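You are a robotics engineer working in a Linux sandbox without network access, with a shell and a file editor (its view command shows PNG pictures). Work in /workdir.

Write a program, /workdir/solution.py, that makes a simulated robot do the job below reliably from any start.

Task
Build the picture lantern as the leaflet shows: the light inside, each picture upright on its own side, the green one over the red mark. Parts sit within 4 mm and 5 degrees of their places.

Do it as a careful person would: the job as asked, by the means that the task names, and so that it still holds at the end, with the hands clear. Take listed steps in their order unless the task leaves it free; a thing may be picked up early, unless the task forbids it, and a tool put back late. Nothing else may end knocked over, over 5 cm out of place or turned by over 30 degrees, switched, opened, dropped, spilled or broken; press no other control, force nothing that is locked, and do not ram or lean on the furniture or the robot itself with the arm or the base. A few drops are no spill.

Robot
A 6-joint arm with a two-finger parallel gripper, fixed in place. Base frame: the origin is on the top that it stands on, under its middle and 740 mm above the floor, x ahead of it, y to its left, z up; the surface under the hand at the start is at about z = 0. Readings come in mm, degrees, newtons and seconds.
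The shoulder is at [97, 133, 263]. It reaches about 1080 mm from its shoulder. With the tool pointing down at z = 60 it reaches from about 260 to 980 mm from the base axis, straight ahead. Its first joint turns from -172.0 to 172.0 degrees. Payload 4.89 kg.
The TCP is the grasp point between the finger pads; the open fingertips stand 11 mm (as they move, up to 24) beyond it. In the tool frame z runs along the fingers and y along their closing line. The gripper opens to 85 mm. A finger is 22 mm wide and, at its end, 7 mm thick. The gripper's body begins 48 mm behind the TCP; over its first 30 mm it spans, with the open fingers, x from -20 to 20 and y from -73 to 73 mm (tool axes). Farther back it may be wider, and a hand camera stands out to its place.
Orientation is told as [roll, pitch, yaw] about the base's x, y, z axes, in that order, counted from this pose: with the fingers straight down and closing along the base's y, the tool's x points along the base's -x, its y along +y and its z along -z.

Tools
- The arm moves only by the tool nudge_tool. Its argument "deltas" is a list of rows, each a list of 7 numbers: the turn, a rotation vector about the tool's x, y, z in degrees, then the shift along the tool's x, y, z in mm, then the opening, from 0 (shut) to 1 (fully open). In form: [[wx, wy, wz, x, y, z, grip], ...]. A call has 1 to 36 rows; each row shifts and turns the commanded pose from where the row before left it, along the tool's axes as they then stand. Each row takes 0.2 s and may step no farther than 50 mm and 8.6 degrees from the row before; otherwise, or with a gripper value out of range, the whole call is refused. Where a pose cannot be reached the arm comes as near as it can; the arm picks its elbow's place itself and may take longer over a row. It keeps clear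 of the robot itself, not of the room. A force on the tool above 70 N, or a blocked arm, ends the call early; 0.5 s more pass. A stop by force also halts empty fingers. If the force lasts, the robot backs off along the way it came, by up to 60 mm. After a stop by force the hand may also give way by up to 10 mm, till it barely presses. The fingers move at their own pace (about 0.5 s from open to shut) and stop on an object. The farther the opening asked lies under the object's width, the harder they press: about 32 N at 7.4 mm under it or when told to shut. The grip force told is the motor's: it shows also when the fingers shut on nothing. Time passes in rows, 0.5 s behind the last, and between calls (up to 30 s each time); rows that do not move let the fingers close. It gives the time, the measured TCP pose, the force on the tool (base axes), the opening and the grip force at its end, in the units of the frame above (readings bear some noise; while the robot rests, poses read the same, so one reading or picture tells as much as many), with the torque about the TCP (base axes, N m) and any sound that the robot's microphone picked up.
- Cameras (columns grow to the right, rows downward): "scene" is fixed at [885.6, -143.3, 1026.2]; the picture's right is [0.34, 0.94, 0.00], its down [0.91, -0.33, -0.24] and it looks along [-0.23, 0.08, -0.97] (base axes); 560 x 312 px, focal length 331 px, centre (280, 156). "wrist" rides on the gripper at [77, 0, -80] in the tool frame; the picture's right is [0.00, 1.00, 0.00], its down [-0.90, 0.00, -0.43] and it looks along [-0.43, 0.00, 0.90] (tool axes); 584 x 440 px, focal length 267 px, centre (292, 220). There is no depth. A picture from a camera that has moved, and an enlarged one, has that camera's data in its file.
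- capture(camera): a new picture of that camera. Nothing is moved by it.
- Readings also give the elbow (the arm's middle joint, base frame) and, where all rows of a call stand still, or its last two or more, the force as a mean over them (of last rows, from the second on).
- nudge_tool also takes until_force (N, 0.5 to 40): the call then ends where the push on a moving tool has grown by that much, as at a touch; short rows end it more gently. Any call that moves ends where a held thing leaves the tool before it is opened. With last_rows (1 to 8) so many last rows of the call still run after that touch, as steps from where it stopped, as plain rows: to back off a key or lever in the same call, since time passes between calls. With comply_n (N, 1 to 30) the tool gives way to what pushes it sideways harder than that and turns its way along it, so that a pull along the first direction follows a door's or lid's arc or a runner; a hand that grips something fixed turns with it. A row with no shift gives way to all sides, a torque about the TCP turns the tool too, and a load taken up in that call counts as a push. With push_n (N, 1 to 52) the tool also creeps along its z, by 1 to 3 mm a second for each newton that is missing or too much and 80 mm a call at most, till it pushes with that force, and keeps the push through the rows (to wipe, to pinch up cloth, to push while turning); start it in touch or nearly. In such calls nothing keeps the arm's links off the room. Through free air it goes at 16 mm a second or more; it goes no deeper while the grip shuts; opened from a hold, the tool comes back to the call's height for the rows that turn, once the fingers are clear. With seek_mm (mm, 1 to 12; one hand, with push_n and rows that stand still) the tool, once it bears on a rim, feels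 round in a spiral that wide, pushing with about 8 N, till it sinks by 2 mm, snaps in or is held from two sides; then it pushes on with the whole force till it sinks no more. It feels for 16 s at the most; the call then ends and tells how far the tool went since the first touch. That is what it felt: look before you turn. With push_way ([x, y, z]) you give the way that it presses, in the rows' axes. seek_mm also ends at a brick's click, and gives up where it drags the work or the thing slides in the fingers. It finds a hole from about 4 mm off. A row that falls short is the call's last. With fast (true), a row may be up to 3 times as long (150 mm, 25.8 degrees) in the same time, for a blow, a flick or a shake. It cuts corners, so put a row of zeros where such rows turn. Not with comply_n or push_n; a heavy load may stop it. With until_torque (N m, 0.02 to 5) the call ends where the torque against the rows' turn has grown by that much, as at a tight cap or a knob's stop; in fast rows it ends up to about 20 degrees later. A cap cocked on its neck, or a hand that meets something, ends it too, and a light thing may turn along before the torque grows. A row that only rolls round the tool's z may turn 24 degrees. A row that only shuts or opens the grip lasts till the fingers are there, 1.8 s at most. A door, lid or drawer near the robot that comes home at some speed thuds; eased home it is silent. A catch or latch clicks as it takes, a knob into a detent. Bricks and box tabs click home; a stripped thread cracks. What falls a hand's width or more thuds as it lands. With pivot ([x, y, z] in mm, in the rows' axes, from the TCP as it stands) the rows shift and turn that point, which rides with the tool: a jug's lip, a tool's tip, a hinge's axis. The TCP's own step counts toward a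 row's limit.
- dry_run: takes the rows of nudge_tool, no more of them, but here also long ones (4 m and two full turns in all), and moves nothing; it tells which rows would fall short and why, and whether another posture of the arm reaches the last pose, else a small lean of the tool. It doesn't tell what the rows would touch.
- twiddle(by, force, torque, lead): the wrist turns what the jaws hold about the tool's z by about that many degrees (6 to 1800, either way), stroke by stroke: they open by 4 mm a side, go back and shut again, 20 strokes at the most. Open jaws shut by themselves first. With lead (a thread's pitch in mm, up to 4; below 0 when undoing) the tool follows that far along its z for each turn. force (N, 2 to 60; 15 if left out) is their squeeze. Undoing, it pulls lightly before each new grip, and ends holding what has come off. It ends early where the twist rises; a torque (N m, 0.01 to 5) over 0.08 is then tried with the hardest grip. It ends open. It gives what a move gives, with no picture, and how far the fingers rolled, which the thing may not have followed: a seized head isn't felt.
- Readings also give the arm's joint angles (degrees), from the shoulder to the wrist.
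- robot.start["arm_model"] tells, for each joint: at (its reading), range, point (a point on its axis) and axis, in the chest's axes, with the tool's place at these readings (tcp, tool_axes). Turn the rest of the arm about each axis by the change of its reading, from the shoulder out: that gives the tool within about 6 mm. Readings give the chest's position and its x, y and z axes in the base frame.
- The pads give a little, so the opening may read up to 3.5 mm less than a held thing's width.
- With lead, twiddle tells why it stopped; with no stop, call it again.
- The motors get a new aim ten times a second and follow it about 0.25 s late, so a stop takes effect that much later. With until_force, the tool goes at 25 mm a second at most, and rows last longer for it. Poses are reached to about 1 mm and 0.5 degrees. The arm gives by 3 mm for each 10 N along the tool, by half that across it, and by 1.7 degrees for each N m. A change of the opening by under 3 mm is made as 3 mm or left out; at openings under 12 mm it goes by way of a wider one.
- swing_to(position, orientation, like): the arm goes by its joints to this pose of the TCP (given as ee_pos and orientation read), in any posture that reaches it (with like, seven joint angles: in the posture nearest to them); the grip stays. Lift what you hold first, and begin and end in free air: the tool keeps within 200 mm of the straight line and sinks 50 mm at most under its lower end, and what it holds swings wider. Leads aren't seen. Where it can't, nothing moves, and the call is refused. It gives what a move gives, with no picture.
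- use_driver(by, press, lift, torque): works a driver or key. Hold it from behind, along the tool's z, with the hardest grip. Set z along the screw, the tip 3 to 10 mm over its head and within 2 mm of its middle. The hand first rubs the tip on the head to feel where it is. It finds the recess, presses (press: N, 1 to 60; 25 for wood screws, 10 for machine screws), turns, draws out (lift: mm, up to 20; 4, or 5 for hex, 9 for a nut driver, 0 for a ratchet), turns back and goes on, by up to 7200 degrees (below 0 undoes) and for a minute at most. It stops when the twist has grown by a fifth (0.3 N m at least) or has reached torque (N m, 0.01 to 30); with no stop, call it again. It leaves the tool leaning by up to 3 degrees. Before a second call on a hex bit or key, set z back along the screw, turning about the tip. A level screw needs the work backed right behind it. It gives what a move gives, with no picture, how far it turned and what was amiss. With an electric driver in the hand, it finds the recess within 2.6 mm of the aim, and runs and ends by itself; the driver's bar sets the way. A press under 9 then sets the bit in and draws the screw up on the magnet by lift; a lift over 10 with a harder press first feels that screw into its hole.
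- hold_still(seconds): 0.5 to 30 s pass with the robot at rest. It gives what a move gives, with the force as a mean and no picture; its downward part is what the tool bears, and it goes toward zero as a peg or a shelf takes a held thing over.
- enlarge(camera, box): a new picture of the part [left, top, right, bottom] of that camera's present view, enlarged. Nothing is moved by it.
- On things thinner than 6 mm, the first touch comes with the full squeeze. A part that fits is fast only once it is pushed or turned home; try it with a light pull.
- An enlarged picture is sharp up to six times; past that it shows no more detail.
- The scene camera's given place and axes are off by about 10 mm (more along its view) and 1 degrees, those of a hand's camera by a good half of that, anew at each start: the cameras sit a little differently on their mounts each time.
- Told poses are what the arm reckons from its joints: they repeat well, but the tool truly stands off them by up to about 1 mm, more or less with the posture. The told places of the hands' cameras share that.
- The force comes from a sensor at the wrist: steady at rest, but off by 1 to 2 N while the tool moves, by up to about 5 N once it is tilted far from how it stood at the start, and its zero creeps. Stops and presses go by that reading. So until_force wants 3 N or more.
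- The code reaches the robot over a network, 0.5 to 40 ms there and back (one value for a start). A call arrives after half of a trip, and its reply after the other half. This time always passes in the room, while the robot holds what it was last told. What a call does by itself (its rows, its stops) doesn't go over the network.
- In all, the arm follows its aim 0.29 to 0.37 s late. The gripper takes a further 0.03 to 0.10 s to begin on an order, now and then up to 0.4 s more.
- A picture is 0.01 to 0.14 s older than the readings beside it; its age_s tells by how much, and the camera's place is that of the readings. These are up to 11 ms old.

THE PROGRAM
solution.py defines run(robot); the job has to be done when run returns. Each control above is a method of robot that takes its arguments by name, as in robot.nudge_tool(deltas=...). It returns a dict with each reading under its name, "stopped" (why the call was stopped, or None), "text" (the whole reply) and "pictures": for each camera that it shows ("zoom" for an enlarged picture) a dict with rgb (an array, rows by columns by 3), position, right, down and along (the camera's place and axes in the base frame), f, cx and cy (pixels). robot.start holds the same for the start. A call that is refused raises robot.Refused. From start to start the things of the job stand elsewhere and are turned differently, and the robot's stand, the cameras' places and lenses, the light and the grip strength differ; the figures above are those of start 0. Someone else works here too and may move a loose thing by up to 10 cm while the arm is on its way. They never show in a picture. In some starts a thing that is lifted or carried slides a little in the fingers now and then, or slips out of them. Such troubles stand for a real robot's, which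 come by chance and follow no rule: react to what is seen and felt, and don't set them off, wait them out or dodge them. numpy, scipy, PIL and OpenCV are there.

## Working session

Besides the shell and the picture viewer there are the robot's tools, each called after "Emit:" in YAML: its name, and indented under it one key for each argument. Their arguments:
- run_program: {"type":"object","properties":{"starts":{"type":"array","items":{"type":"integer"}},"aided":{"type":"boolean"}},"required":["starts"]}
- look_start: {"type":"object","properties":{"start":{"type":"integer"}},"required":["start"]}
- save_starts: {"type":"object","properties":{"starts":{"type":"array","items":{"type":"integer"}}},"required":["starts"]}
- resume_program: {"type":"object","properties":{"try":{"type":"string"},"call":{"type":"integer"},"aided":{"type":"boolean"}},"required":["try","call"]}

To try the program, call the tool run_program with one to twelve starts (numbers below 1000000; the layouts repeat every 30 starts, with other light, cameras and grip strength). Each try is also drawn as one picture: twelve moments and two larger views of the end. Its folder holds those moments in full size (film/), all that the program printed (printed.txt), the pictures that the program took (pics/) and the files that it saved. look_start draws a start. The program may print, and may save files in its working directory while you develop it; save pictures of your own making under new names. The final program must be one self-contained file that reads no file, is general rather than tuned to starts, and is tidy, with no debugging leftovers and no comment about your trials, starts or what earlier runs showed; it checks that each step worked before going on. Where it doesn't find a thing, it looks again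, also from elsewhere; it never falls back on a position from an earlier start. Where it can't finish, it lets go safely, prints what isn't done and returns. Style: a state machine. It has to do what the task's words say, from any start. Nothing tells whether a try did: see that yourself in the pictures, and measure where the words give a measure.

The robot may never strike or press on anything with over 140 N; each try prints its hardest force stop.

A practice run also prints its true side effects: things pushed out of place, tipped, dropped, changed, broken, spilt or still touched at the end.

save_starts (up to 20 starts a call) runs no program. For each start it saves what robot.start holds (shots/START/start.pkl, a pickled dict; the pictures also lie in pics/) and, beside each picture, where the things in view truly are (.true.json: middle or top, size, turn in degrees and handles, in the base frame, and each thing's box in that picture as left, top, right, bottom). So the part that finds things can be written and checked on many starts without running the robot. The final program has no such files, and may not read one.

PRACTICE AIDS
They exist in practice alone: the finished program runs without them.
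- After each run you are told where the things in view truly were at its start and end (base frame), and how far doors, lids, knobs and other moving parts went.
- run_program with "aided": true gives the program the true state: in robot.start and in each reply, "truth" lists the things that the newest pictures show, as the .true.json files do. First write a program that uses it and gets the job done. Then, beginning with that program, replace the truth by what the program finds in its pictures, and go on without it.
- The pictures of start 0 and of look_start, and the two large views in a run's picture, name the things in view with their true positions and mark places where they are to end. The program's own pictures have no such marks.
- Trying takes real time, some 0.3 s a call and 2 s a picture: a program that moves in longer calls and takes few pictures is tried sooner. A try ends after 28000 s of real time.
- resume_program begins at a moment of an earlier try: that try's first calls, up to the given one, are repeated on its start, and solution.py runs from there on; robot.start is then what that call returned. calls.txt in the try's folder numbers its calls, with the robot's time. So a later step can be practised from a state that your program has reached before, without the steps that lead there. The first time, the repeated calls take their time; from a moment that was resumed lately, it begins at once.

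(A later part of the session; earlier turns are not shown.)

```bash
cd /workdir && ls && wc -l src/*.py dev/hooks.py dev/force.py && cat src/a_head.py src/b_arm.py
```

```text
__pycache__
dev
pics
runs
shots
solution.py
src
start0
  145 src/a_head.py
  192 src/b_arm.py
  404 src/c_vision.py
  231 src/d_things.py
  143 src/e_plan.py
  531 src/f_task.py
  109 dev/hooks.py
    1 dev/force.py
 1756 total
"""Builds the picture lantern: light, four posts, four pictures, roof.

Lengths are in mm and angles in degrees. Poses are 4 x 4 matrices.
"""
import copy
import itertools
from collections import Counter
from dataclasses import dataclass, replace
from enum import Enum, auto

import cv2
import numpy as np
from scipy.ndimage import gaussian_filter1d, maximum_filter1d
from scipy.optimize import linear_sum_assignment
from scipy.spatial.transform import Rotation

X, Y, Z = np.eye(3)
FINGERS_DOWN = np.diag([-1.0, 1.0, -1.0, 1.0])
FULL_OPENING = 85.0


class Trouble(Exception):
    """A step did not work out."""


# ---------------------------------------------------------------- geometry

def pose(at=(0, 0, 0), yaw=0.0, pitch=0.0, roll=0.0):
    result = np.eye(4)
    result[:3, :3] = Rotation.from_euler('ZYX', [yaw, pitch, roll], degrees=True).as_matrix()
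    result[:3, 3] = at
    return result


def hand_pose(at, yaw, pitch=0.0, roll=0.0):
    return pose(at, yaw, pitch, roll) @ FINGERS_DOWN


def screw(values):
    """The pose made of a shift and a rotation vector."""
    result = np.eye(4)
    result[:3, :3] = cv2.Rodrigues(np.radians(np.asarray(values[3:6], float)))[0]
    result[:3, 3] = values[:3]
    return result


def screws(values):
    """A stack of poses, from rows of a shift and a rotation vector."""
    result = np.tile(np.eye(4), (len(values), 1, 1))
    result[:, :3, :3] = Rotation.from_rotvec(values[:, 3:], degrees=True).as_matrix()
    result[:, :3, 3] = values[:, :3]
    return result


def unscrew(frame):
    return np.r_[frame[:3, 3], Rotation.from_matrix(frame[:3, :3]).as_rotvec(degrees=True)]


def inverse(frame):
    return np.linalg.inv(frame)


def carry(frame, points):
    return np.asarray(points) @ frame[:3, :3].T + frame[:3, 3]


def carry_each(frames, points):
    return points @ frames[:, :3, :3].swapaxes(1, 2) + frames[:, None, :3, 3]


def shifted(frame, by):
    result = frame.copy()
    result[:3, 3] += by
    return result


def lifted(frame, height):
    return shifted(frame, Z * (height - frame[2, 3]))


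def place_of(frame):
    return frame[:3, 3].copy()


def yaw_of(frame):
    return np.degrees(np.arctan2(frame[1, 0], frame[0, 0]))


def tilt_of(frame):
    return np.degrees(np.arccos(np.clip(frame[2, 2], -1, 1)))


def heading(angle):
    return np.array([np.cos(np.radians(angle)), np.sin(np.radians(angle)), 0.0])


def bearing(vector):
    return np.degrees(np.arctan2(vector[1], vector[0]))


def nearest(angle, to, period=360.0):
    return to + (angle - to + period / 2) % period - period / 2


def at_height(point, height):
    return np.array([point[0], point[1], height], float)


def upright(frame, height=0.0):
    return pose(at_height(place_of(frame), height), yaw_of(frame))


def length(vector):
    return float(np.linalg.norm(vector))


def unit(vector):
    return vector / length(vector)


def grid(*axes):
    return np.stack(np.meshgrid(*axes, indexing='ij'), -1).reshape(-1, len(axes)).astype(float)


def span(reach, step):
    count = int(np.ceil(reach / step))
    return np.arange(-count, count + 1) * float(step)


def block(half_x, half_y, low, high):
    return grid((-half_x, half_x), (-half_y, half_y), (low, high))


def gap(boxes, others, most=20.0):
    """How far apart two sets of boxes are at least, up to most; each box is given by its corners as in block."""
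    apart = np.maximum(boxes.min(1)[:, None] - others.max(1), others.min(1) - boxes.max(1)[:, None]).max(2)
    pairs = [side[index] for side, index in zip((boxes, others), np.nonzero(apart < most))]
    edges = [side[:, (4, 2, 1)] - side[:, :1] for side in pairs]
    axes = np.hstack(edges + [np.cross(edges[0][:, :, None], edges[1][:, None]).reshape(-1, 9, 3)])
    sizes = np.linalg.norm(axes, axis=2)
    first, second = (side @ axes.swapaxes(1, 2) for side in pairs)
    along = np.maximum(first.min(1) - second.max(1), second.min(1) - first.max(1)) / np.maximum(sizes, 1e-3)
    return np.where(sizes > 1e-3, along, -np.inf).max(1).min(initial=most)


# --------------------------------------------------------------------- arm

def fingertip_reach(opening):
    """How far the fingertips, which swing on links, stand beyond the TCP."""
    return float(np.sqrt(57.0 ** 2 - (opening / 2 - 5.9) ** 2) - 32.7)


def hand_solids(opening, margin=0.0):
    """Convex pieces that cover the gripper in a picture, in the tool frame."""
    inner, tip = opening / 2 - margin, fingertip_reach(opening) + margin
    solids = [block(38, 45, -100, -62 + margin)]
    for side in (-1, 1):
        pad = grid((-12, 12), (inner, opening / 2 + 9 + margin), (tip, tip - 40))
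        links = np.vstack([grid((-14, 14), (inner + 5, opening / 2 + 21 + margin), (tip - 18,)),
                           grid((-20, 20), (inner + 2, opening / 2 + 33 + margin), (tip - 44,)),
                           grid((-20, 20), (5, 75), (-65,))])
        solids += [pad * (1, side, 1), links * (1, side, 1)]
    return solids


def hand_boxes(opening):
    """Boxes that hold the gripper and its camera, in the tool frame."""
    half, tip = opening / 2, fingertip_reach(opening)
    finger = [grid((-11, 11), (half, half + 8), (-48, tip)), grid((-14, 14), (half + 5, half + 20), (-48, tip - 18)),
              grid((-20, 20), (0, half + 32), (-48, min(tip - 42, -24)))]
    body = [block(20, 73, -78, -48), block(45, 73, -200, -78), grid((0, 100), (-30, 30), (-130, -60))]
    return np.array(finger + [box * (1, -1, 1) for box in finger] + body)


class Arm:
    """Moves the tool to poses in the base frame and keeps the newest readings."""

    ROW_TIME = 0.2
    ROWS_PER_CALL = 36
    TURN_PER_ROW = 7.5
    MOST_TWIST = 165.0
    TOOL_LENGTH = 242.0
    WRIST_OFFSET = 100.0
    STRETCH = 808.0  # of upper arm and forearm, with the elbow still a little bent

    def __init__(self, robot):
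        self.robot = robot
        points = np.array(robot.start['arm_model']['point'], float)
        axes = np.array(robot.start['arm_model']['axis'], float)
        self.shoulder = points[0] + robot.start['chest position']
        self.sideways = (points[-1] - points[0]) @ axes[1]
        self.take(robot.start)
        self.aim = self.pose.copy()
        self.asked_opening = FULL_OPENING

    def take(self, reply):
        roll, pitch, yaw = reply['orientation']
        self.pose = hand_pose(reply['ee_pos'], yaw, pitch, roll)
        self.opening = reply['opening']
        self.force = np.array(reply['force'], float)
        self.text = reply['text']
        self.stopped = reply['stopped']

    @property
    def place(self):
        return place_of(self.pose)

    @property
    def frame(self):
        return self.pose

    def swing(self, tool):
        """The first joint's angle with the tool at this pose."""
        wrist = carry(tool, -self.TOOL_LENGTH * Z) - self.shoulder
        return bearing(wrist) - np.degrees(np.arcsin(min(1.0, self.sideways / length(wrist[:2]))))

    def angles(self, tool):
        """Yaw, pitch and roll; the yaw is counted so that the wrist stays within its range."""
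        angles = Rotation.from_matrix((tool @ FINGERS_DOWN)[:3, :3]).as_euler('ZYX', degrees=True)
        angles[0] = nearest(angles[0], self.swing(tool))
        return angles

    def wrist(self, tool):
        """The frame at the tool's root, with x towards the forearm's end and y along the elbow's axis."""
        across = heading(self.swing(tool) + 90)
        back = unit(np.cross(across, tool[:3, 2]))
        frame = pose(carry(tool, -self.TOOL_LENGTH * Z))
        frame[:3, :3] = np.column_stack([back, across, np.cross(back, across)])
        return frame

    def twist(self, tool):
        """How far the last joint is turned from the middle of its range."""
        return np.degrees(np.arccos(np.clip(self.wrist(tool)[:3, 0] @ tool[:3, 0], -1, 1)))

    def overreach(self, tool):
        """How much too far from the shoulder the pose is."""
        forearm = carry(self.wrist(tool), (self.WRIST_OFFSET, -self.sideways, 0)) - self.shoulder
        return length(forearm[:2]) - np.sqrt(self.STRETCH ** 2 - forearm[2] ** 2)

    def drawn_in(self, tool, leeway=0.0):
        """The pose, moved towards the shoulder as far as it takes to reach it."""
        return shifted(tool, -heading(self.swing(tool)) * max(0, self.overreach(tool) - leeway))

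    def boxes(self, tool, opening):
        """Boxes that hold the hand and the wrist."""
        joints = [block(55, 55, -55, 55), grid((45, 155), (-self.sideways - 50, 55), (-55, 55))]
        return np.vstack([carry(tool, hand_boxes(opening)), carry(self.wrist(tool), joints)])

    def path(self, start, goal, speed):
        first, last = self.angles(start), self.angles(goal)
        way = place_of(goal) - place_of(start)
        turn = max(length(last - first), length(unscrew(inverse(start) @ goal)[3:]))
        count = max(1, int(np.ceil(max(length(way) / (speed * self.ROW_TIME), turn / self.TURN_PER_ROW))))
        weights = np.ones(count)
        if count > 1 and speed > 60:
            weights = np.r_[0.5, np.ones(count - 1), 0.5]
        leeway = max(0, self.overreach(start), self.overreach(goal)) + 1
        return [self.drawn_in(hand_pose(place_of(start) + share * way, *(first + share * (last - first))), leeway)
                for share in np.cumsum(weights) / weights.sum()]

    def rows(self, poses):
        steps = [unscrew(inverse(before) @ after) for before, after in zip([self.aim] + poses, poses)]
        return [[float(v) for v in (*step[3:], *step[:3], self.asked_opening / FULL_OPENING)] for step in steps]

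    def send(self, poses, **options):
        """Runs one call through these poses; tells whether it ran to its end."""
        start = self.aim
        self.take(self.robot.nudge_tool(deltas=self.rows(poses), **options))
        miss = unscrew(inverse(poses[-1]) @ self.pose)
        if self.stopped and "on the row's line" in self.stopped:
            way = place_of(poses[-1]) - place_of(start)
            self.aim = shifted(start, way * ((self.place - place_of(start)) @ way) / max(way @ way, 1e-9))
        elif self.stopped or 'out of reach' in self.text or length(miss[:3]) > 12 or length(miss[3:]) > 3:
            self.aim = self.pose.copy()
        else:
            free = length(self.force) < 3.5
            self.aim = poses[-1] @ screw(miss * (0.15 if free else 0.0))
            return True
        return False

    def reaches(self, *goals):
        """Whether the arm can go by way of these poses."""
        if max(map(self.twist, goals)) > self.MOST_TWIST:
            return False
        poses = []
        for start, goal in zip((self.aim,) + goals, goals):
            poses += self.path(start, goal, 500)[::-6][::-1]
        try:
            return 'every row is in reach' in self.robot.dry_run(deltas=self.rows(poses))['text']
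        except self.robot.Refused:
            return False

    def move(self, *goals, speed=180.0):
        """Goes through free air by way of these poses, and comes to rest."""
        poses = []
        for start, goal in zip((self.aim,) + goals, goals):
            poses += self.path(start, goal, speed)
        poses.append(goals[-1])
        for first in range(0, len(poses), self.ROWS_PER_CALL):
            if not self.send(poses[first:first + self.ROWS_PER_CALL]):
                raise Trouble('a move ended early (%s)' % (self.stopped or 'out of reach'))

    def route(self, goal, height):
        """The way up to a clear height, across, and down to the goal."""
        if length((place_of(goal) - self.place)[:2]) < 25 and length(self.angles(goal) - self.angles(self.aim)) < 15:
            return [goal]
        return [self.drawn_in(lifted(end, height)) for end in (self.aim, goal) if end[2, 3] < height - 1] + [goal]

    def travel(self, goal, height, speed=180.0):
        self.move(*self.route(goal, height), speed=speed)

    def shift(self, by, speed=100.0):
        self.move(shifted(self.aim, by), speed=speed)

    def rise(self, height, speed=150.0):
        if self.aim[2, 3] < height - 1:
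            self.move(self.drawn_in(lifted(self.aim, height)), speed=speed)

    def feel(self, by, force, speed=20.0):
        """Goes straight on until it meets this force; tells whether it met it."""
        poses = self.path(self.aim, shifted(self.aim, by), speed)
        for first in range(0, len(poses), self.ROWS_PER_CALL):
            if not self.send(poses[first:first + self.ROWS_PER_CALL], until_force=force):
                if self.stopped and 'as much as was asked' in self.stopped:
                    return True
                raise Trouble('a move ended early (%s)' % (self.stopped or 'out of reach'))
        return False

    def steer(self, goal, force, speed=20.0, point=(0, 0, 0)):
        """Feels its way towards the goal, without turning, so that a point of the tool gets to its place there."""
        return self.feel(carry(goal, point) - carry(self.pose, point), force, speed)

    def set_opening(self, opening):
        self.asked_opening = float(np.clip(opening, 0, FULL_OPENING))
        self.send([self.aim])
```

```bash
cd /workdir && cat src/c_vision.py
```

```text
# ------------------------------------------------------------------ vision

# Weights of red, green and blue in which a thing stands out from what lies around it.
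DARK, BLACK, RED, GREY, WHITE, PALE = np.float32([(-1.5, 0, 0.75), (-0.5, -0.5, 0), (1, -1, 0), (-1, 0, 1), (0, 0, 1),
                                                  (0.1, 0.45, 0.45)])


def circle(radius, height, count=36):
    return np.array([at_height(radius * heading(angle), height) for angle in np.arange(count) * 360 / count])


def border(half_x, half_y, height, margin=0.0, count=4):
    """Points along a rectangle's sides, set out from them by the margin."""
    shares = np.linspace(-0.75, 0.75, count)
    return np.vstack([grid((-half_x - margin, half_x + margin), shares * half_y, (height,)),
                      grid(shares * half_x, (-half_y - margin, half_y + margin), (height,))])


def falling(profiles, blur):
    """How steeply half-pixel profiles fall, to the pixel."""
    return -2 * gaussian_filter1d(profiles, 2 * blur, axis=1, order=1, mode='nearest')


@dataclass
class Shape:
    """A convex body, with the tones that show its edges.

    To be searched for, it needs pairs of points on and beside it, which differ by the contrast in its tone.
    The lower edges of a sunk shape are not to be trusted. A grooved one is alike at both ends.
    """
    corners: np.ndarray
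    edge_tones: tuple
    tone: np.ndarray = None
    inner: np.ndarray = None
    outer: np.ndarray = None
    contrast: float = 0.4
    dim: float = 9.0
    period: float = 90.0
    sunk: bool = False
    side_points: int = 1
    grooved: bool = False
    offset: tuple = (0, 0, 0)
    bulk: np.ndarray = None
    boxes: list = None
    lies: bool = False

    def __post_init__(self):
        if self.bulk is None:
            self.bulk = self.corners
        if self.boxes is None:
            self.boxes = [grid(*zip(self.bulk.min(0), self.bulk.max(0)))]

    @property
    def middle(self):
        return (self.bulk.min(0) + self.bulk.max(0)) / 2

    @property
    def rest(self):
        """How it is turned when it has fallen on the table."""
        return pose(roll=90 * self.lies)

    @property
    def twins(self):
        """The turns after which it is as before."""
        turns = [pose(yaw=yaw) for yaw in np.arange(0, 360, self.period)]
        return turns + [pose(2 * self.middle, roll=180) @ turn for turn in turns if self.grooved]

    def above(self, height):
        """What shows of the shape when it stands this deep in something."""
        return replace(self, corners=np.maximum(self.corners, (-np.inf, -np.inf, height)), sunk=True)


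@dataclass
class Match:
    """A fitted pose, the share of its outline that was in view, and the share of that which lay on an edge.

    The merit ranks it among others.
    """
    frame: np.ndarray
    seen: float
    support: float
    merit: float

    def holds(self, support=0.6, seen=0.4):
        return self.support >= support and self.seen >= seen


class View:
    """A picture with its camera and a mask of the pixels that nothing known hides."""

    def __init__(self, picture, mount=np.eye(4)):
        self.rgb = picture['rgb'].astype(np.float32)
        self.told = pose(picture['position'])
        axes = np.column_stack([picture[name] for name in ('right', 'down', 'along')])
        self.told[:3, :3] = Rotation.from_matrix(axes).as_matrix()
        self.camera = self.told @ mount
        self.focal = picture['f']
        self.centre = np.array([picture['cx'], picture['cy']]) - 0.5
        self.free = np.pad(np.ones(np.subtract(self.rgb.shape[:2], 4), np.uint8), 2)

    def project(self, points, camera=None):
        local = carry(inverse(self.camera if camera is None else camera), points)
        return self.centre + self.focal * local[..., :2] / np.maximum(local[..., 2:], 1.0)

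    def behind(self, solids):
        """The same view with these convex things masked."""
        other = copy.copy(self)
        other.free = self.free.copy()
        for solid in solids:
            hull = cv2.convexHull(np.int32(np.clip(self.project(solid), -30000, 30000)))
            cv2.fillConvexPoly(other.free, hull, 0)
        return other

    def pick(self, image, pixels):
        rows = np.clip(np.rint(pixels[..., 1]), 0, image.shape[0] - 1).astype(np.intp)
        columns = np.clip(np.rint(pixels[..., 0]), 0, image.shape[1] - 1).astype(np.intp)
        return image[rows, columns]

    def shows(self, points):
        return self.pick(self.free, self.project(points)) > 0

    def colours(self, points):
        """Logarithmic colours, whose differences don't depend on exposure or cast."""
        return np.log(self.pick(cv2.blur(self.rgb, (3, 3)), self.project(points)) + 8)

    def scores(self, shape, frames):
        """From -1 to 1: how well the shape stands out at each of these poses."""
        image = np.log(cv2.blur(self.rgb, (3, 3)) + shape.dim) @ shape.tone
        image[self.free == 0] = np.nan
        scores = []
        for some in np.array_split(frames, 1 + len(frames) // 4000):
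            inner, outer = (self.pick(image, self.project(carry_each(some, points)))
                            for points in (shape.inner, shape.outer))
            votes = np.clip((inner - outer) / shape.contrast, -1, 1)
            scores.append(np.nansum(votes, 1) / np.maximum(np.isfinite(votes).sum(1), 0.7 * len(shape.inner)))
        return np.concatenate(scores)

    def search(self, shape, around, reach, step, yaws, count=3):
        """The best distinct poses of a standing shape within reach of a point, each with its score."""
        shifts = grid(span(reach, step), span(reach, step), (0,))
        shifts = shifts[np.linalg.norm(shifts, axis=1) <= reach + step / 2]
        moves = screws(np.hstack([shifts, 0 * shifts]))
        table = np.array([self.scores(shape, moves @ pose(around, yaw)) for yaw in yaws])
        found = []
        for _ in range(count):
            near_best = np.argwhere(table >= table.max() - 0.02)
            turn, index = np.unravel_index(table.argmax(), table.shape)
            ties = near_best[np.linalg.norm(shifts[near_best[:, 1]] - shifts[index], axis=1) < 3 * step]
            yaw = np.mean(nearest(np.asarray(yaws)[ties[:, 0]], yaws[turn], shape.period))
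            found.append((table.max(), pose(around + shifts[ties[:, 1]].mean(0), yaw)))
            table[:, np.linalg.norm(shifts - shifts[index], axis=1) < 4 * step] = -1
        return found

    def outline(self, shape, frame):
        """Points of the shape along its silhouette, with their outward directions in the picture."""
        pixels = self.project(carry(frame, shape.corners + shape.offset))
        ring = cv2.convexHull(np.float32(pixels), returnPoints=False).ravel()
        low = shape.corners[:, 2] < shape.corners[:, 2].min() + 0.1
        points, normals = [], []
        for first, second in zip(ring, np.roll(ring, -1)):
            side = pixels[second] - pixels[first]
            if (shape.sunk and low[first] and low[second]) or length(side) < 1:
                continue
            normal = np.array([side[1], -side[0]]) / length(side)
            normal *= np.sign(normal @ (pixels[first] - pixels.mean(0)))
            count = int(np.clip(length(side) / 4, shape.side_points, 24))
            for share in 0.04 + 0.92 * (np.arange(count) + 0.5) / count:
                points.append(shape.corners[first] + share * (shape.corners[second] - shape.corners[first]))
                normals.append(normal)
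        points, normals = np.reshape(points, (-1, 3)), np.reshape(normals, (-1, 2))
        if shape.grooved:
            aside = np.abs(points[:, :2]).min(1)
            points[aside < 1.7, :2] = np.clip(points[aside < 1.7, :2], -5, 5)
            plain = (aside < 1.7) | (aside > 4)
            points, normals = points[plain], normals[plain]
        return points + shape.offset, normals

    def trace(self, shape, frame, reach):
        """Looks across the silhouette, up to reach pixels, for the shape's edge."""
        points, normals = self.outline(shape, frame)
        pixels = self.project(carry(frame, points))
        offsets = span(reach + 8, 0.5)
        across = pixels[:, None] + normals[:, None] * offsets[:, None]
        along = (normals[:, ::-1] * (1, -1))[:, None]
        profile = np.mean([cv2.remap(self.rgb, np.float32(across + side * along), None, cv2.INTER_LINEAR,
                                     borderMode=cv2.BORDER_REPLICATE) for side in (-1, 0, 1)], 0)
        tones = np.transpose(shape.edge_tones)
        fall = falling(profile @ tones, 1)
        relative = np.log(profile + shape.dim) @ tones
        sharpness = maximum_filter1d(falling(relative, 1) - falling(relative, 3.5), 7, axis=1)
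        peaks = (fall >= np.roll(fall, 1, 1)) & (fall > np.roll(fall, -1, 1)) & (fall > 2) & (sharpness > 0.015)
        peaks &= ((np.abs(offsets) <= reach) & (self.pick(self.free, across) > 0))[..., None]
        merit = np.where(peaks, sharpness * np.exp(-(offsets[:, None] / reach) ** 2), 0)
        step, tone = merit.max(2).argmax(1), merit.max(1).argmax(1)
        before, peak, after = (fall[np.arange(len(points)), step + by, tone] for by in (-1, 0, 1))
        offset = offsets[step] + 0.25 * (before - after) / np.minimum(before - 2 * peak + after, -1e-6)
        shown = self.pick(self.free, pixels) > 0
        found = shown & peaks.any((1, 2))
        edge = pixels + normals * offset[:, None]
        facing = np.rint(np.arctan2(*normals.T) * 2 / np.pi).astype(int) % 4
        return Edges(self, points[found], edge[found], normals[found], facing[found],
                     np.bincount(facing[shown], minlength=4), len(points))

    def scale_at(self, frame):
        """Pixels to the mm."""
        return self.focal / length(place_of(frame) - place_of(self.camera))


@dataclass
class Edges:
    """Points of a shape and the edge pixels found for them in one view.

    facing tells to which of the picture's four sides each is turned; shown counts the points in view by side.
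    """
    view: View
    points: np.ndarray
    pixels: np.ndarray
    normals: np.ndarray
    facing: np.ndarray
    shown: np.ndarray
    total: int

    def misses(self, frame, camera=None):
        return ((self.view.project(carry(frame, self.points), camera) - self.pixels) * self.normals).sum(1)


def judge(traced, frame, slack):
    """The Match for a pose; the outline's short sides weigh about as much as its long ones."""
    shown = sum(edges.shown for edges in traced)
    facing = np.concatenate([edges.facing for edges in traced])
    misses = np.concatenate([edges.misses(frame) for edges in traced]) / slack
    weights = (np.minimum(shown, 8) / np.maximum(shown, 1))[facing] / max(np.minimum(shown, 8).sum(), 1)
    seen = shown.sum() / max(sum(edges.total for edges in traced), 1)
    return Match(frame, seen, support=weights @ (np.abs(misses) < 1), merit=weights @ (1 / (1 + 4 * misses ** 2)))


def narrowing(first, last):
    """Search ranges that shrink from the first to the last."""
    return np.geomspace(max(first, last), last, 2 + int(np.log2(max(first / last, 1)) * 1.5))


def robust_solution(misses, values, reach):
    """The values, each of which is expected within 1 of zero, that leave the most misses small."""
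    scale = max(0.6, reach / 4)
    steps = np.eye(len(values))
    for _ in range(6):
        miss = misses(values)
        slopes = np.column_stack([(misses(values + 1e-3 * step) - miss) / 1e-3 for step in steps])
        weighted = slopes.T / (scale ** 2 + miss ** 2) / 4
        values = values - np.linalg.solve(weighted @ slopes + steps, weighted @ miss + values)
    return values


def fit(sights, guess, spread, error, pivot=None):
    """Fits a pose to the edges in pairs of a view and a shape.

    spread gives the freedom of its three shifts and three turns about the pivot, error how far off
    the outline may lie at first.
    """
    pivot = guess if pivot is None else pivot
    spread, rest = np.asarray(spread, float), inverse(pivot) @ guess
    free = np.eye(6)[spread > 0] * spread

    def frame_for(values):
        return pivot @ screw(values @ free) @ rest

    def misses(values):
        frame = frame_for(values)
        return np.concatenate([edges.misses(frame) for edges in traced])

    values = np.zeros(len(free))
    scale = max(view.scale_at(guess @ pose(shape.corners.mean(0))) for view, shape in sights)
    slack = max(1.5, 0.6 * scale)
    for reach in narrowing(error * scale, 1.6 * slack):
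        traced = [view.trace(shape, frame_for(values), reach) for view, shape in sights]
        values = robust_solution(misses, values, reach)
    match = judge(traced, frame_for(values), slack)
    return replace(match, merit=match.merit - 0.01 * values @ values)


def best(matches):
    return max(matches, key=lambda match: match.merit)


def spot(view, shape, around, reach, step, spread, yaws=None, count=3):
    """The matches of a shape within reach of a point, the best first."""
    if yaws is None:
        yaws = np.arange(0, shape.period, np.degrees(1.5 * step / np.abs(shape.corners[:, :2]).max()))
    ranked = []
    for score, guess in view.search(shape, around, reach, step, yaws, count):
        if score > 0.5:
            match = fit([(view, shape)], guess, spread, 1.5 * step)
            score = view.scores(shape, match.frame[None])[0]
            if score > 0.5 and match.holds(0.7):
                ranked.append((-score - match.support, len(ranked), match))
    return [match for *_, match in sorted(ranked)]


def standing_out(views, shape, frames):
    """The score of each pose in the views that show it best."""
    scores = np.sort([view.scores(shape, frames) for view in views], 0)[::-1]
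    return np.average(scores, 0, (1, 1, 0.3)[:len(views)])


def hunt(views, shape, around, reach, rise):
    """A dozen poses, the best first, in which a fallen thing stands out in the views.

    They are bred from random poses within reach of a point, with their lowest corner up to rise above it.
    """
    random = np.random.default_rng(0)
    count = int((20000 + 2 * reach ** 2) * rise / 30)
    middle = pose(shape.middle)
    radius, side, lean, yaw, tilt, lift = random.random((6, count))
    zero = np.zeros(count)
    places = reach * np.sqrt(radius) * [np.cos(2 * np.pi * side), np.sin(2 * np.pi * side)]
    tilts = 95 * tilt ** (3 - 2 * lift) * [np.cos(2 * np.pi * lean), np.sin(2 * np.pi * lean)]
    frames = (pose(around) @ screws(np.c_[places.T, zero, zero, zero, 360 * yaw])
              @ screws(np.c_[zero, zero, zero, tilts.T, zero]) @ shape.rest @ inverse(middle))
    frames[:, 2, 3] += around[2] + rise * lift ** 2 - carry_each(frames, shape.bulk)[..., 2].min(1)

    def rate(frames):
        sunk = np.maximum(0, -3 - carry_each(frames, shape.bulk)[..., 2].min(1))
        return standing_out(views, shape, frames) - sunk / 50

    scores = rate(frames)
    for kept, stride in zip(np.geomspace(600, 12, 20).astype(int), np.geomspace(8, 0.7, 20)):
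        parents = frames[np.argsort(-scores)[:kept]]
        brood = 6000 // kept
        steps = stride * random.normal(size=(kept, brood, 6)) * (1, 1, 1, 1.3, 1.3, 1.3)
        steps *= random.random(steps.shape) < 0.6
        steps[:, 0] = 0
        children = np.repeat(parents, brood, 0) @ middle @ screws(steps.reshape(-1, 6)) @ inverse(middle)
        rated = rate(children)
        fittest = rated.reshape(kept, brood).argmax(1) + brood * np.arange(kept)
        frames, scores = children[fittest], rated[fittest]
    return list(frames[np.argsort(-scores)])


def calibrate(views, shape, frames):
    """How the camera sits on its mount, from several views of one thing that stands on the table.

    frames holds the thing's pose as each view shows it. Gives the mount and the thing's Match.
    """
    free = np.diag([8, 8, 8, 1, 1, 1, 20, 20, 0, 0, 0, 5.0])
    free = free[free.any(1)]
    traced = [view.trace(shape, frame, 4) for view, frame in zip(views, frames)]

    def unpack(values):
        return screw((values @ free)[:6]), upright(frames[0]) @ screw((values @ free)[6:])

    def misses(values):
        mount, frame = unpack(values)
        return np.concatenate([edges.misses(frame, edges.view.told @ mount) for edges in traced])

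    values = np.zeros(len(free))
    for reach in (40, 10, 4, 2.5):
        values = robust_solution(misses, values, reach)
        mount, frame = unpack(values)
        for view in views:
            view.camera = view.told @ mount
        if reach <= 10:
            traced = [view.trace(shape, frame, 4) for view in views]
    return mount, min((judge([edges], frame, 2) for edges in traced), key=lambda match: match.support)


class Eye:
    """The wrist camera."""

    def __init__(self, robot, arm):
        self.robot, self.arm = robot, arm
        self.whole = View(robot.start['pictures']['wrist'])
        self.seat = inverse(arm.pose) @ self.whole.told
        self.mount = np.eye(4)
        self.doubt = 14.0

    def viewpoint(self, target, yaw, distance, pitch=0.0, slant=15.0):
        """The tool pose from which the camera sees the target this far off, clear of the fingers."""
        tool = hand_pose((0, 0, 0), yaw, pitch)
        sight = distance * np.array([-np.sin(np.radians(slant)), 0, np.cos(np.radians(slant))])
        return shifted(tool, target - carry(tool, place_of(self.seat) + sight))

    def lined_up(self, tool, target, slant):
        """The tool pose, moved level and square to its closing line until the camera sees the target at this slant."""
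        normal = tool[:3, :3] @ (np.cos(np.radians(slant)), 0, np.sin(np.radians(slant)))
        way = np.cross(tool[:3, 1], Z)
        return shifted(tool, way * (normal @ (target - carry(tool, place_of(self.seat)))) / (normal @ way))

    def look(self, points=None, room=20.0, masked=True):
        """A new view with the hand masked; it is enlarged on the points, with room around them, if any are given."""
        if points is None:
            picture = self.robot.capture(camera='wrist')['pictures']['wrist']
        else:
            points = np.reshape(points, (-1, 1, 3)) + room * np.vstack([np.eye(3), -np.eye(3)])
            pixels = self.whole.project(points.reshape(-1, 3), self.arm.pose @ self.seat @ self.mount)
            full = np.array(self.whole.rgb.shape[1::-1])
            low, high = np.clip(pixels.min(0), 0, full), np.clip(pixels.max(0), 0, full)
            size = full * np.clip(np.max((high - low) / full), 0.25, 1)
            corner = np.clip((low + high - size) / 2, 0, full - size)
            box = [int(v) for v in (*corner, *(corner + size))]
            picture = self.robot.enlarge(camera='wrist', box=box)['pictures']['zoom']
        hand = hand_solids(self.arm.opening, self.doubt) if masked else []
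        return View(picture, self.mount).behind(carry(self.arm.pose, solid) for solid in hand)
```

```bash
cd /workdir && cat src/d_things.py
```

```text
# ------------------------------------------------------------------ things
# Each thing's frame lies under its middle, at its foot.

def rounded_square(half, radius, heights):
    corner = [(half - radius) * (X + Y) + radius * heading(angle) for angle in (0, 45, 90)]
    return np.vstack([carry(pose(Z * height, yaw), corner) for height in heights for yaw in (0, 90, 180, 270)])


def post_pairs():
    """Points in a post and points around it."""
    shaft = np.array([at_height(8 * heading(137.5 * step), 6 + 4 * step) for step in range(28)])
    ends = grid((-7, 7), (-7, 7), (4, 116))
    beyond = np.sign(ends[:, 2:] - 60) * Z
    return (np.vstack([shaft, shaft, ends, ends]),
            np.vstack([shaft * (2.5, 2.5, 1), shaft * (4, 4, 1), ends + 12 * beyond, ends + 24 * beyond]))


def panel_pairs():
    """Points on a picture's background, and points beside it, on its motif and on the band along its foot."""
    sides, top = grid((-1, 1), (0,), (26, 44, 62, 80)), grid((-30, -15, 15, 30), (0,), (90,))
    band, motif = grid(np.linspace(-33, 33, 6), (0,), (6,)), grid((-2, 2), (0,), (47, 51))
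    pairs = [(grid((-32, 32), (0,), (22, 25, 28)), band + Z * rise) for rise in (-2, 3)]
    pairs.append((grid((-31, 31), (0,), (24, 80)), motif))
    for margin in (2.5, 7):
        pairs += [(sides * (39 - margin, 1, 1), sides * (39 + margin, 1, 1)), (top - Z * margin, top + Z * margin)]
    return map(np.vstack, zip(*pairs))


def tray_boxes():
    """The tray's floor, rim, post holders and picture slots."""
    return ([block(130, 100, 0, TRAY_FLOOR)]
            + [block(130, 1.5, 0, 9.5) + side * 98.5 * Y for side in (-1, 1)]
            + [block(1.5, 100, 0, 9.5) + side * 128.5 * X for side in (-1, 1)]
            + [carry(holder, block(14, 14, 0, 18)) for holder in POST_HOLDERS]
            + [carry(slot, block(43, 5, 0, 14)) for slot in PANEL_SLOTS])


TABLE = block(2000, 2000, -500, 0)
TRAY_FLOOR = 4.0
POST_HOLDERS = [pose((x, y, TRAY_FLOOR)) for x in (-95, -37) for y in (-45, 45)]
PANEL_SLOTS = [pose((66, y, TRAY_FLOOR)) for y in (-69, -23, 23, 69)]
RED_MARK = grid((-10, 0, 10), (-59,), (26,))
BOARD = pose((0, -20.5, 136), roll=59.3)
BOARD_CORNERS = carry(BOARD, grid((-210, 210), (-150, 150), (0,)))

LEAFLET = Shape(BOARD_CORNERS, (WHITE,), WHITE, carry(BOARD, border(210, 150, 0, -14, 10)),
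                carry(BOARD, border(210, 150, 0, 18, 10)), contrast=0.3, period=360,
                bulk=np.vstack([BOARD_CORNERS, grid((-210, 210), (97,), (0,))]),
                boxes=[carry(BOARD, block(210, 150, -10, 0))])
BASE = Shape(rounded_square(63, 4, (0, 26)), (GREY,), DARK, border(63, 63, 26, -8), border(63, 63, 14, 13),
             contrast=0.8, sunk=True, bulk=block(63, 63, 0, 26))
TRAY = Shape(block(130, 100, 0, 9.5), (GREY,), GREY, border(130, 100, 6, -10, 6), border(130, 100, 4, 12, 6),
             contrast=0.3, period=180, sunk=True, boxes=tray_boxes())
LIGHT = Shape(np.vstack([circle(25, 2), circle(25, 16.3), circle(21.3, 20)]), (WHITE, GREY), WHITE,
              circle(15, 22, 12), circle(36, 10, 12), contrast=0.3, period=15,
              bulk=np.vstack([circle(27, 0, 8), circle(25, 24, 8)]))
LIGHT_TOP = replace(LIGHT, corners=np.vstack([circle(24.6, 17.5), circle(21.3, 22)]))
ROOF = Shape(block(66, 66, 8, 11.5), (RED,), RED, border(66, 66, 16, -10), border(66, 66, 10, 10), contrast=0.7,
             bulk=np.vstack([block(66, 66, 0, 12), grid((-12, 12), (-12, 12), (60,))]))
POST = Shape(np.vstack([block(10, 10, 3, 117), block(9, 9, 0, 120)]), (BLACK,), BLACK, *post_pairs(),
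             contrast=0.6, dim=70, grooved=True, bulk=block(10, 10, 0, 120), lies=True)
PANEL = Shape(block(39, 1.5, 0, 90), (WHITE, GREY, 0.5 * BLACK), PALE, *panel_pairs(), contrast=0.2, period=180,
              side_points=6, boxes=[block(39, 3.5, 0, 90)], lies=True)


@dataclass(frozen=True, eq=False)
class Grasp:
    """A way to take a part."""
    local: np.ndarray  # the tool's pose in the part's frame
    width: float  # of the part between the fingers
    opening: float  # to take it and to let it go
    cost: float
    makeshift: bool = False  # meant for a fallen part
    grounded: bool = False  # the fingertips go down to what the part lies on


def top_grasps(height, width, opening, period, pitches=(0,), cost=0.0):
    return [Grasp(hand_pose(Z * height, yaw, pitch), width, opening, cost + abs(pitch) / 3)
            for yaw in np.arange(0, 360, period) for pitch in pitches]


def side_grasps(heights, width, opening, yaws, bites):
    """Grasps whose fingertips come from one side and reach beyond the part's middle by the bite."""
    grasps = []
    for height, yaw, side, slant, bite in itertools.product(heights, yaws, (-1, 1), range(30, 151, 15), bites):
        tool = hand_pose((0, 0, 0), 0, side * slant)
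        tip = carry(tool, grid((-11, 11), (0,), (fingertip_reach(width),)))
        tool = shifted(tool, (-side * (bite + (side * tip[:, 0]).min()), 0, height - tip[:, 2].mean()))
        cost = 10 + abs(height - heights[0]) / 30 + abs(bite - bites[0]) + 4 * (yaw % 90 > 0)
        grasps.append(Grasp(pose(yaw=yaw) @ tool, width, opening, cost, makeshift=True, grounded=True))
    return grasps


def rim_grasps():
    """Grasps that take a picture by its faces, anywhere near its rim."""
    tips = [tip for tip in grid((-28, 0, 28), (0,), (11, 45, 79)) if length(tip - 45 * Z) > 0]
    return [Grasp(pose(tip) @ hand_pose((0, 0, 0), yaw, pitch) @ pose(-fingertip_reach(3) * Z), 3, 16, 12, True)
            for tip in tips for yaw in (0, 180) for pitch in range(0, 360, 30)]


@dataclass(frozen=True, eq=False)
class Kind:
    """How a kind of part is taken and seated."""
    grasps: list
    entry: float  # how far it goes into its seat
    play: float  # how far short of its seat it may be let go
    slant: float  # of the camera's line to the base, past the held part
    fall: float = 0.0  # how far it may be left to slide down its seat, where a makeshift grasp can't follow


LIGHTS = Kind(top_grasps(30, 50, 72, 15), entry=7, play=3, slant=7)
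POSTS = Kind(top_grasps(106, 20, 40, 90) + side_grasps((98, 114, 82, 60, 38, 22, 6), 20, 36, range(0, 360, 30), (8, 2)),
             entry=20, play=16, slant=7)
PICTURES = Kind(top_grasps(81, 3, 16, 180, (0, 10, -10, 20, -20, 40, -40)) + top_grasps(96, 3, 16, 180, (0, 15, -15), 4)
                + side_grasps((69, 75, *range(63, 8, -6)), 78, FULL_OPENING, (90, 270), (0.5,)) + rim_grasps(),
                entry=100, play=25, slant=9, fall=55)
ROOFS = Kind(top_grasps(63, 24, 52, 90), entry=8, play=3.5, slant=-11)

# Each picture's side of the base, whose red mark is towards -y; its hue; the tone of its background.
SIDES = {'blue': (180, (-1, 0, 1), GREY), 'orange': (-90, (2, -1, -1), PALE), 'yellow': (90, (1, 1, -2), PALE),
         'green': (0, (-1, 2, -1), PALE)}


def marked_side(view, frame):
    """The base's pose, turned so that the red mark is on its own side, or None if no mark shows."""
    turned = [frame @ pose(yaw=yaw) for yaw in (0, 90, 180, 270)]
    redness = [np.mean(view.colours(carry(each, RED_MARK)) @ RED) for each in turned]
    return turned[int(np.argmax(redness))] if max(redness) > np.median(redness) + 0.4 else None


def against_tray(view, frame, points):
    """The colours at points over the tray, compared with its own."""
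    return view.colours(carry(frame, points)) - np.median(view.colours(carry(frame, TRAY.inner)), 0)


def bears_posts(view, frame):
    shafts = np.vstack([carry(holder, grid((0,), (0,), (60, 85, 110))) for holder in POST_HOLDERS])
    return np.mean(against_tray(view, frame, shafts).max(1) < -0.4) > 0.7


def slots_by_colour(view, frame):
    """The tray's slot for each picture, or None if the colours don't tell."""
    face = grid(span(24, 6), (0,), np.arange(40, 80, 5))
    tints = np.array([against_tray(view, frame, carry(slot, face)).mean(0) for slot in PANEL_SLOTS])
    tints -= tints.mean(1, keepdims=True)
    hues = np.array([hue for _, hue, _ in SIDES.values()], float)
    likeness = hues @ tints.T / np.outer(np.linalg.norm(hues, axis=1), np.linalg.norm(tints, axis=1) + 0.05)
    pictures, slots = linear_sum_assignment(likeness, maximize=True)
    return [PANEL_SLOTS[slot] for slot in slots] if likeness[pictures, slots].min() > 0.4 else None


def bare_spots(view, around):
    """Places where the view shows nothing but table, as it mostly does around the base."""
    table = np.median(view.colours(around + circle(115, 0)) @ GREY)
    spots = around + grid(span(350, 30), span(350, 30), (0,))
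    points = spots[:, None] + np.vstack([circle(radius, 0) for radius in (10, 25, 40, 55, 70)])
    bare = view.shows(points) & (np.abs(view.colours(points) @ GREY - table) < 0.25)
    return list(spots[bare.mean(1) > 0.98])


class Thing:
    """Something with a shape; its pose, once known, is kept relative to what bears it."""

    def __init__(self, name, shape):
        self.name, self.shape = name, shape
        self.local = self.bearer = None

    @property
    def frame(self):
        return self.local if self.bearer is None else self.bearer.frame @ self.local

    @property
    def solid(self):
        return carry(self.frame, self.shape.bulk)

    def put(self, frame, bearer=None):
        self.bearer = bearer
        self.local = frame if bearer is None else inverse(bearer.frame) @ frame


class Part(Thing):
    """A part of the lantern, with its seat on the base."""

    def __init__(self, name, kind, shape, seat):
        super().__init__(name, shape)
        self.kind, self.seat = kind, seat
        self.origin = None  # the pose that it was last taken or missed from
        self.lost_at = None  # where to look for it first

    def showing(self, frame):
        """What shows of it where it rests at this pose."""
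        if self.kind is LIGHTS:
            return LIGHT_TOP
        return self.shape.above(20) if self.shape.lies and tilt_of(frame) < 15 else self.shape

    def seats(self):
        return [self.seat @ twin for twin in self.shape.twins]


class Scene:
    """What is known of the things on the table. The parts are listed in the order of the leaflet's steps."""

    def __init__(self):
        self.leaflet, self.base, self.tray = Thing('leaflet', LEAFLET), Thing('base', BASE), Thing('tray', TRAY)
        self.light = Part('light', LIGHTS, LIGHT, pose(Z * 26))
        self.posts = [Part('post %d' % number, POSTS, POST, pose((x, y, 6)))
                      for number, (x, y) in enumerate(grid((-45, 45), (45, -45)), 1)]
        self.pictures = [Part('%s picture' % colour, PICTURES, replace(PANEL, tone=tone),
                              pose(Z * 26, side) @ pose(-45 * Y)) for colour, (side, _, tone) in SIDES.items()]
        self.roof = Part('roof', ROOFS, ROOF, pose(Z * 118))
        self.parts = [self.light, *self.posts, *self.pictures, self.roof]

    def known(self, *but):
        things = [self.leaflet, self.base, self.tray] + self.parts
        return [thing for thing in things if thing.local is not None and thing not in but]

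    def hiding(self, view, *but):
        """The view with all known things masked but these and the tray."""
        return view.behind(thing.solid for thing in self.known(self.tray, *but))

    def obstacles(self, *but):
        return np.vstack([[TABLE]] + [carry(thing.frame, thing.shape.boxes) for thing in self.known(*but)])

    def sits(self, part, frame):
        """Whether the part is in its place at this pose."""
        middle = pose(part.shape.middle)
        offs = [unscrew(inverse(self.base.frame @ seat @ middle) @ frame @ middle) for seat in part.seats()]
        turn = slice(3, 5 if part.kind is LIGHTS else 6)
        return any(length(off[:3]) < 3.8 and length(off[turn]) < 4.5 for off in offs)
```

```bash
cd /workdir && cat src/e_plan.py
```

```text
# ---------------------------------------------------------------- planning

def slant_of(tool):
    return 180 - tilt_of(tool)


def way_out(tool):
    """The steepest way up that keeps the open fingers beside what lies between them."""
    return unit(Z - tool[:3, 1] * tool[2, 1])


class Planner:
    """Chooses grasps, seats and ways that are within reach and keep the hand clear of the known things."""

    MOST_SLANT = 65.0
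    HOVER = 175.0
    MARGIN = 2.0
    HANDY = 640.0  # the distance from the robot at which the hand can lean every way
    SWEEP = np.array([0, 12, 28, 50, 80.0])

    def __init__(self, arm, scene):
        self.arm, self.scene = arm, scene

    def clear_height(self, *goals):
        """The TCP's height at which the hand, with what it holds, passes over all but the leaflet."""
        held = [part for part in self.scene.parts if part.bearer is self.arm]
        top = max([126] + [thing.solid[:, 2].max() for thing in self.scene.known(self.scene.leaflet, *held)])
        points = np.vstack([*hand_boxes(10)] + [carry(part.local, part.shape.bulk) for part in held])
        return top + 24 - min((points @ tool[2, :3]).min() for tool in (self.arm.aim, *goals))

    def route(self, goal):
        return self.arm.route(goal, self.clear_height(goal))

    def hover(self, tool):
        """The pose from which the hand goes straight down to this one."""
        return shifted(tool, way_out(tool) * max(self.HOVER - tool[2, 3], 55))

    def passable(self, *goals):
        """Whether the arm can go by way of these poses, past the leaflet."""
        arm, leaflet = self.arm, self.scene.leaflet
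        poses = [step for start, goal in zip((arm.aim,) + goals, goals) for step in arm.path(start, goal, 300)]
        boxes = np.vstack([arm.boxes(tool, 40) for tool in poses])
        return gap(boxes, carry(leaflet.frame, LEAFLET.boxes)) > 2 and arm.reaches(*goals)

    def usable(self, tool):
        arm = self.arm
        return slant_of(tool) < self.MOST_SLANT and arm.twist(tool) < arm.MOST_TWIST and arm.overreach(tool) < 15

    def effort(self, tool):
        return self.arm.twist(tool) / 60 + (slant_of(tool) / 35) ** 2

    def clearance(self, part, grasp, tool, up, lowest):
        """How far the hand stays from all but the part, open or shut, from a height over this pose upwards."""
        opened = self.arm.boxes(tool, grasp.opening) + (lowest + self.SWEEP)[:, None, None, None] * up
        shut = self.arm.boxes(tool, grasp.width) + lowest * up
        return gap(np.vstack([*opened, shut]), self.scene.obstacles(part))

    def picks(self, part, frame, grasps):
        """The grasps that can take the part at this pose, each with its cost."""
        for grasp in grasps:
            tool = frame @ grasp.local
            if not self.usable(tool) or abs(tool[2, 1]) > 0.75:
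                continue
            own = gap(carry(grasp.local, hand_boxes(grasp.opening)), np.array(part.shape.boxes))
            room = self.clearance(part, grasp, tool, way_out(tool), 4 * grasp.grounded)
            if min(own, room) > self.MARGIN if grasp.makeshift else room > -2:
                yield grasp.cost + self.effort(tool) + max(0, 12 - room) / 2, grasp

    def stop(self, part, grasp, tool):
        """How far over this pose the hand has to stop so as to touch nothing."""
        stop = 0.0
        while grasp.makeshift and stop <= part.kind.fall:
            lack = self.MARGIN - self.clearance(part, grasp, tool, Z, stop)
            if lack < 0:
                break
            stop += max(lack, 2.5)
        return stop

    def seats(self, part, grasp, in_hand):
        """The turns in which the part can be seated, the best first, each with its cost and the height to stop at."""
        base, options = self.scene.base.frame, []
        for seat in part.seats():
            tool = base @ seat @ inverse(in_hand)
            stop = self.stop(part, grasp, tool) if self.usable(tool) else np.inf
            if stop <= part.kind.fall:
                outward = tool[:3, 0] @ (place_of(tool) - place_of(base)) > 1
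                aside = outward if part.kind is POSTS else part.kind is PICTURES and seat[0, :2] @ part.seat[0, :2] < 0
                options.append((self.effort(tool) + 5 * (aside and not grasp.makeshift) + stop / 10, seat, stop))
        return sorted(options, key=lambda option: option[0])

    def way_to_seat(self, seat, stop, in_hand):
        tool = shifted(self.scene.base.frame @ seat @ inverse(in_hand), Z * stop)
        return [shifted(tool, Z * (120 - stop)), tool]

    def grasp(self, part, failed):
        """The best grasp within reach; one with which the part can go straight to its seat comes first."""
        options = []
        for cost, grasp in self.picks(part, part.frame, part.kind.grasps):
            cost += sum(8 / (1 + length(unscrew(inverse(other.local) @ grasp.local)) / 20) for other in failed)
            options.append((cost + 25 * grasp.makeshift, grasp, []))
            in_hand = inverse(grasp.local)
            for more, seat, stop in self.seats(part, grasp, in_hand) if grasp.makeshift else ():
                options.append((cost + more, grasp, self.way_to_seat(seat, stop, in_hand)))
        for _, grasp, onward in sorted(options, key=lambda option: option[0]):
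            tool = part.frame @ grasp.local
            if self.passable(*self.route(self.hover(tool)), tool, self.arm.drawn_in(shifted(tool, Z * 125)), *onward):
                return grasp
        return None

    def seat(self, part, grasp):
        """The held part's seat on the base and the height at which to stop, or None."""
        for _, seat, stop in self.seats(part, grasp, part.local):
            over, tool = self.way_to_seat(seat, stop, part.local)
            if self.passable(*self.route(over), tool):
                return seat, stop
        return None

    def resting_place(self, part, grasp, spots):
        """Where to lay the held part down so that it can then be taken to its seat: its pose and the tool's.

        A picture held by its faces is only tipped, so that it falls flat when it is let go.
        """
        onward = [each for each in part.kind.grasps if each.grounded and self.seats(part, each, inverse(each.local))]
        options = []
        for spot, turn, twin in itertools.product(spots, span(150, 30), part.shape.twins):
            frame = pose(spot, bearing(spot) + 90 + turn) @ part.shape.rest @ pose(-part.shape.middle) @ twin
            frame = shifted(frame, -Z * carry(frame, part.shape.bulk)[:, 2].min())
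            tool = frame @ inverse(part.local)
            if not grasp.grounded:
                tool = tool @ pose(roll=45 * np.sign(tool[2, 1]))
                corners = carry(tool @ part.local, part.shape.bulk)
                lowest = corners[:, 2].argmin()
                tool = shifted(tool, at_height(carry(frame, part.shape.bulk[lowest]), 0) - corners[lowest])
            if self.usable(tool):
                far = length(spot - self.arm.place) + 2 * abs(length(spot) - self.HANDY)
                options.append((self.effort(tool) + abs(turn) / 60 + far / 100, frame, tool))
        for _, frame, tool in sorted(options, key=lambda option: option[0]):
            if (self.clearance(part, grasp, tool, Z, 15) > 5 and any(self.picks(part, frame, onward))
                    and self.passable(*self.route(tool))):
                return frame, tool
        raise Trouble('there is no room to lay it down')
```

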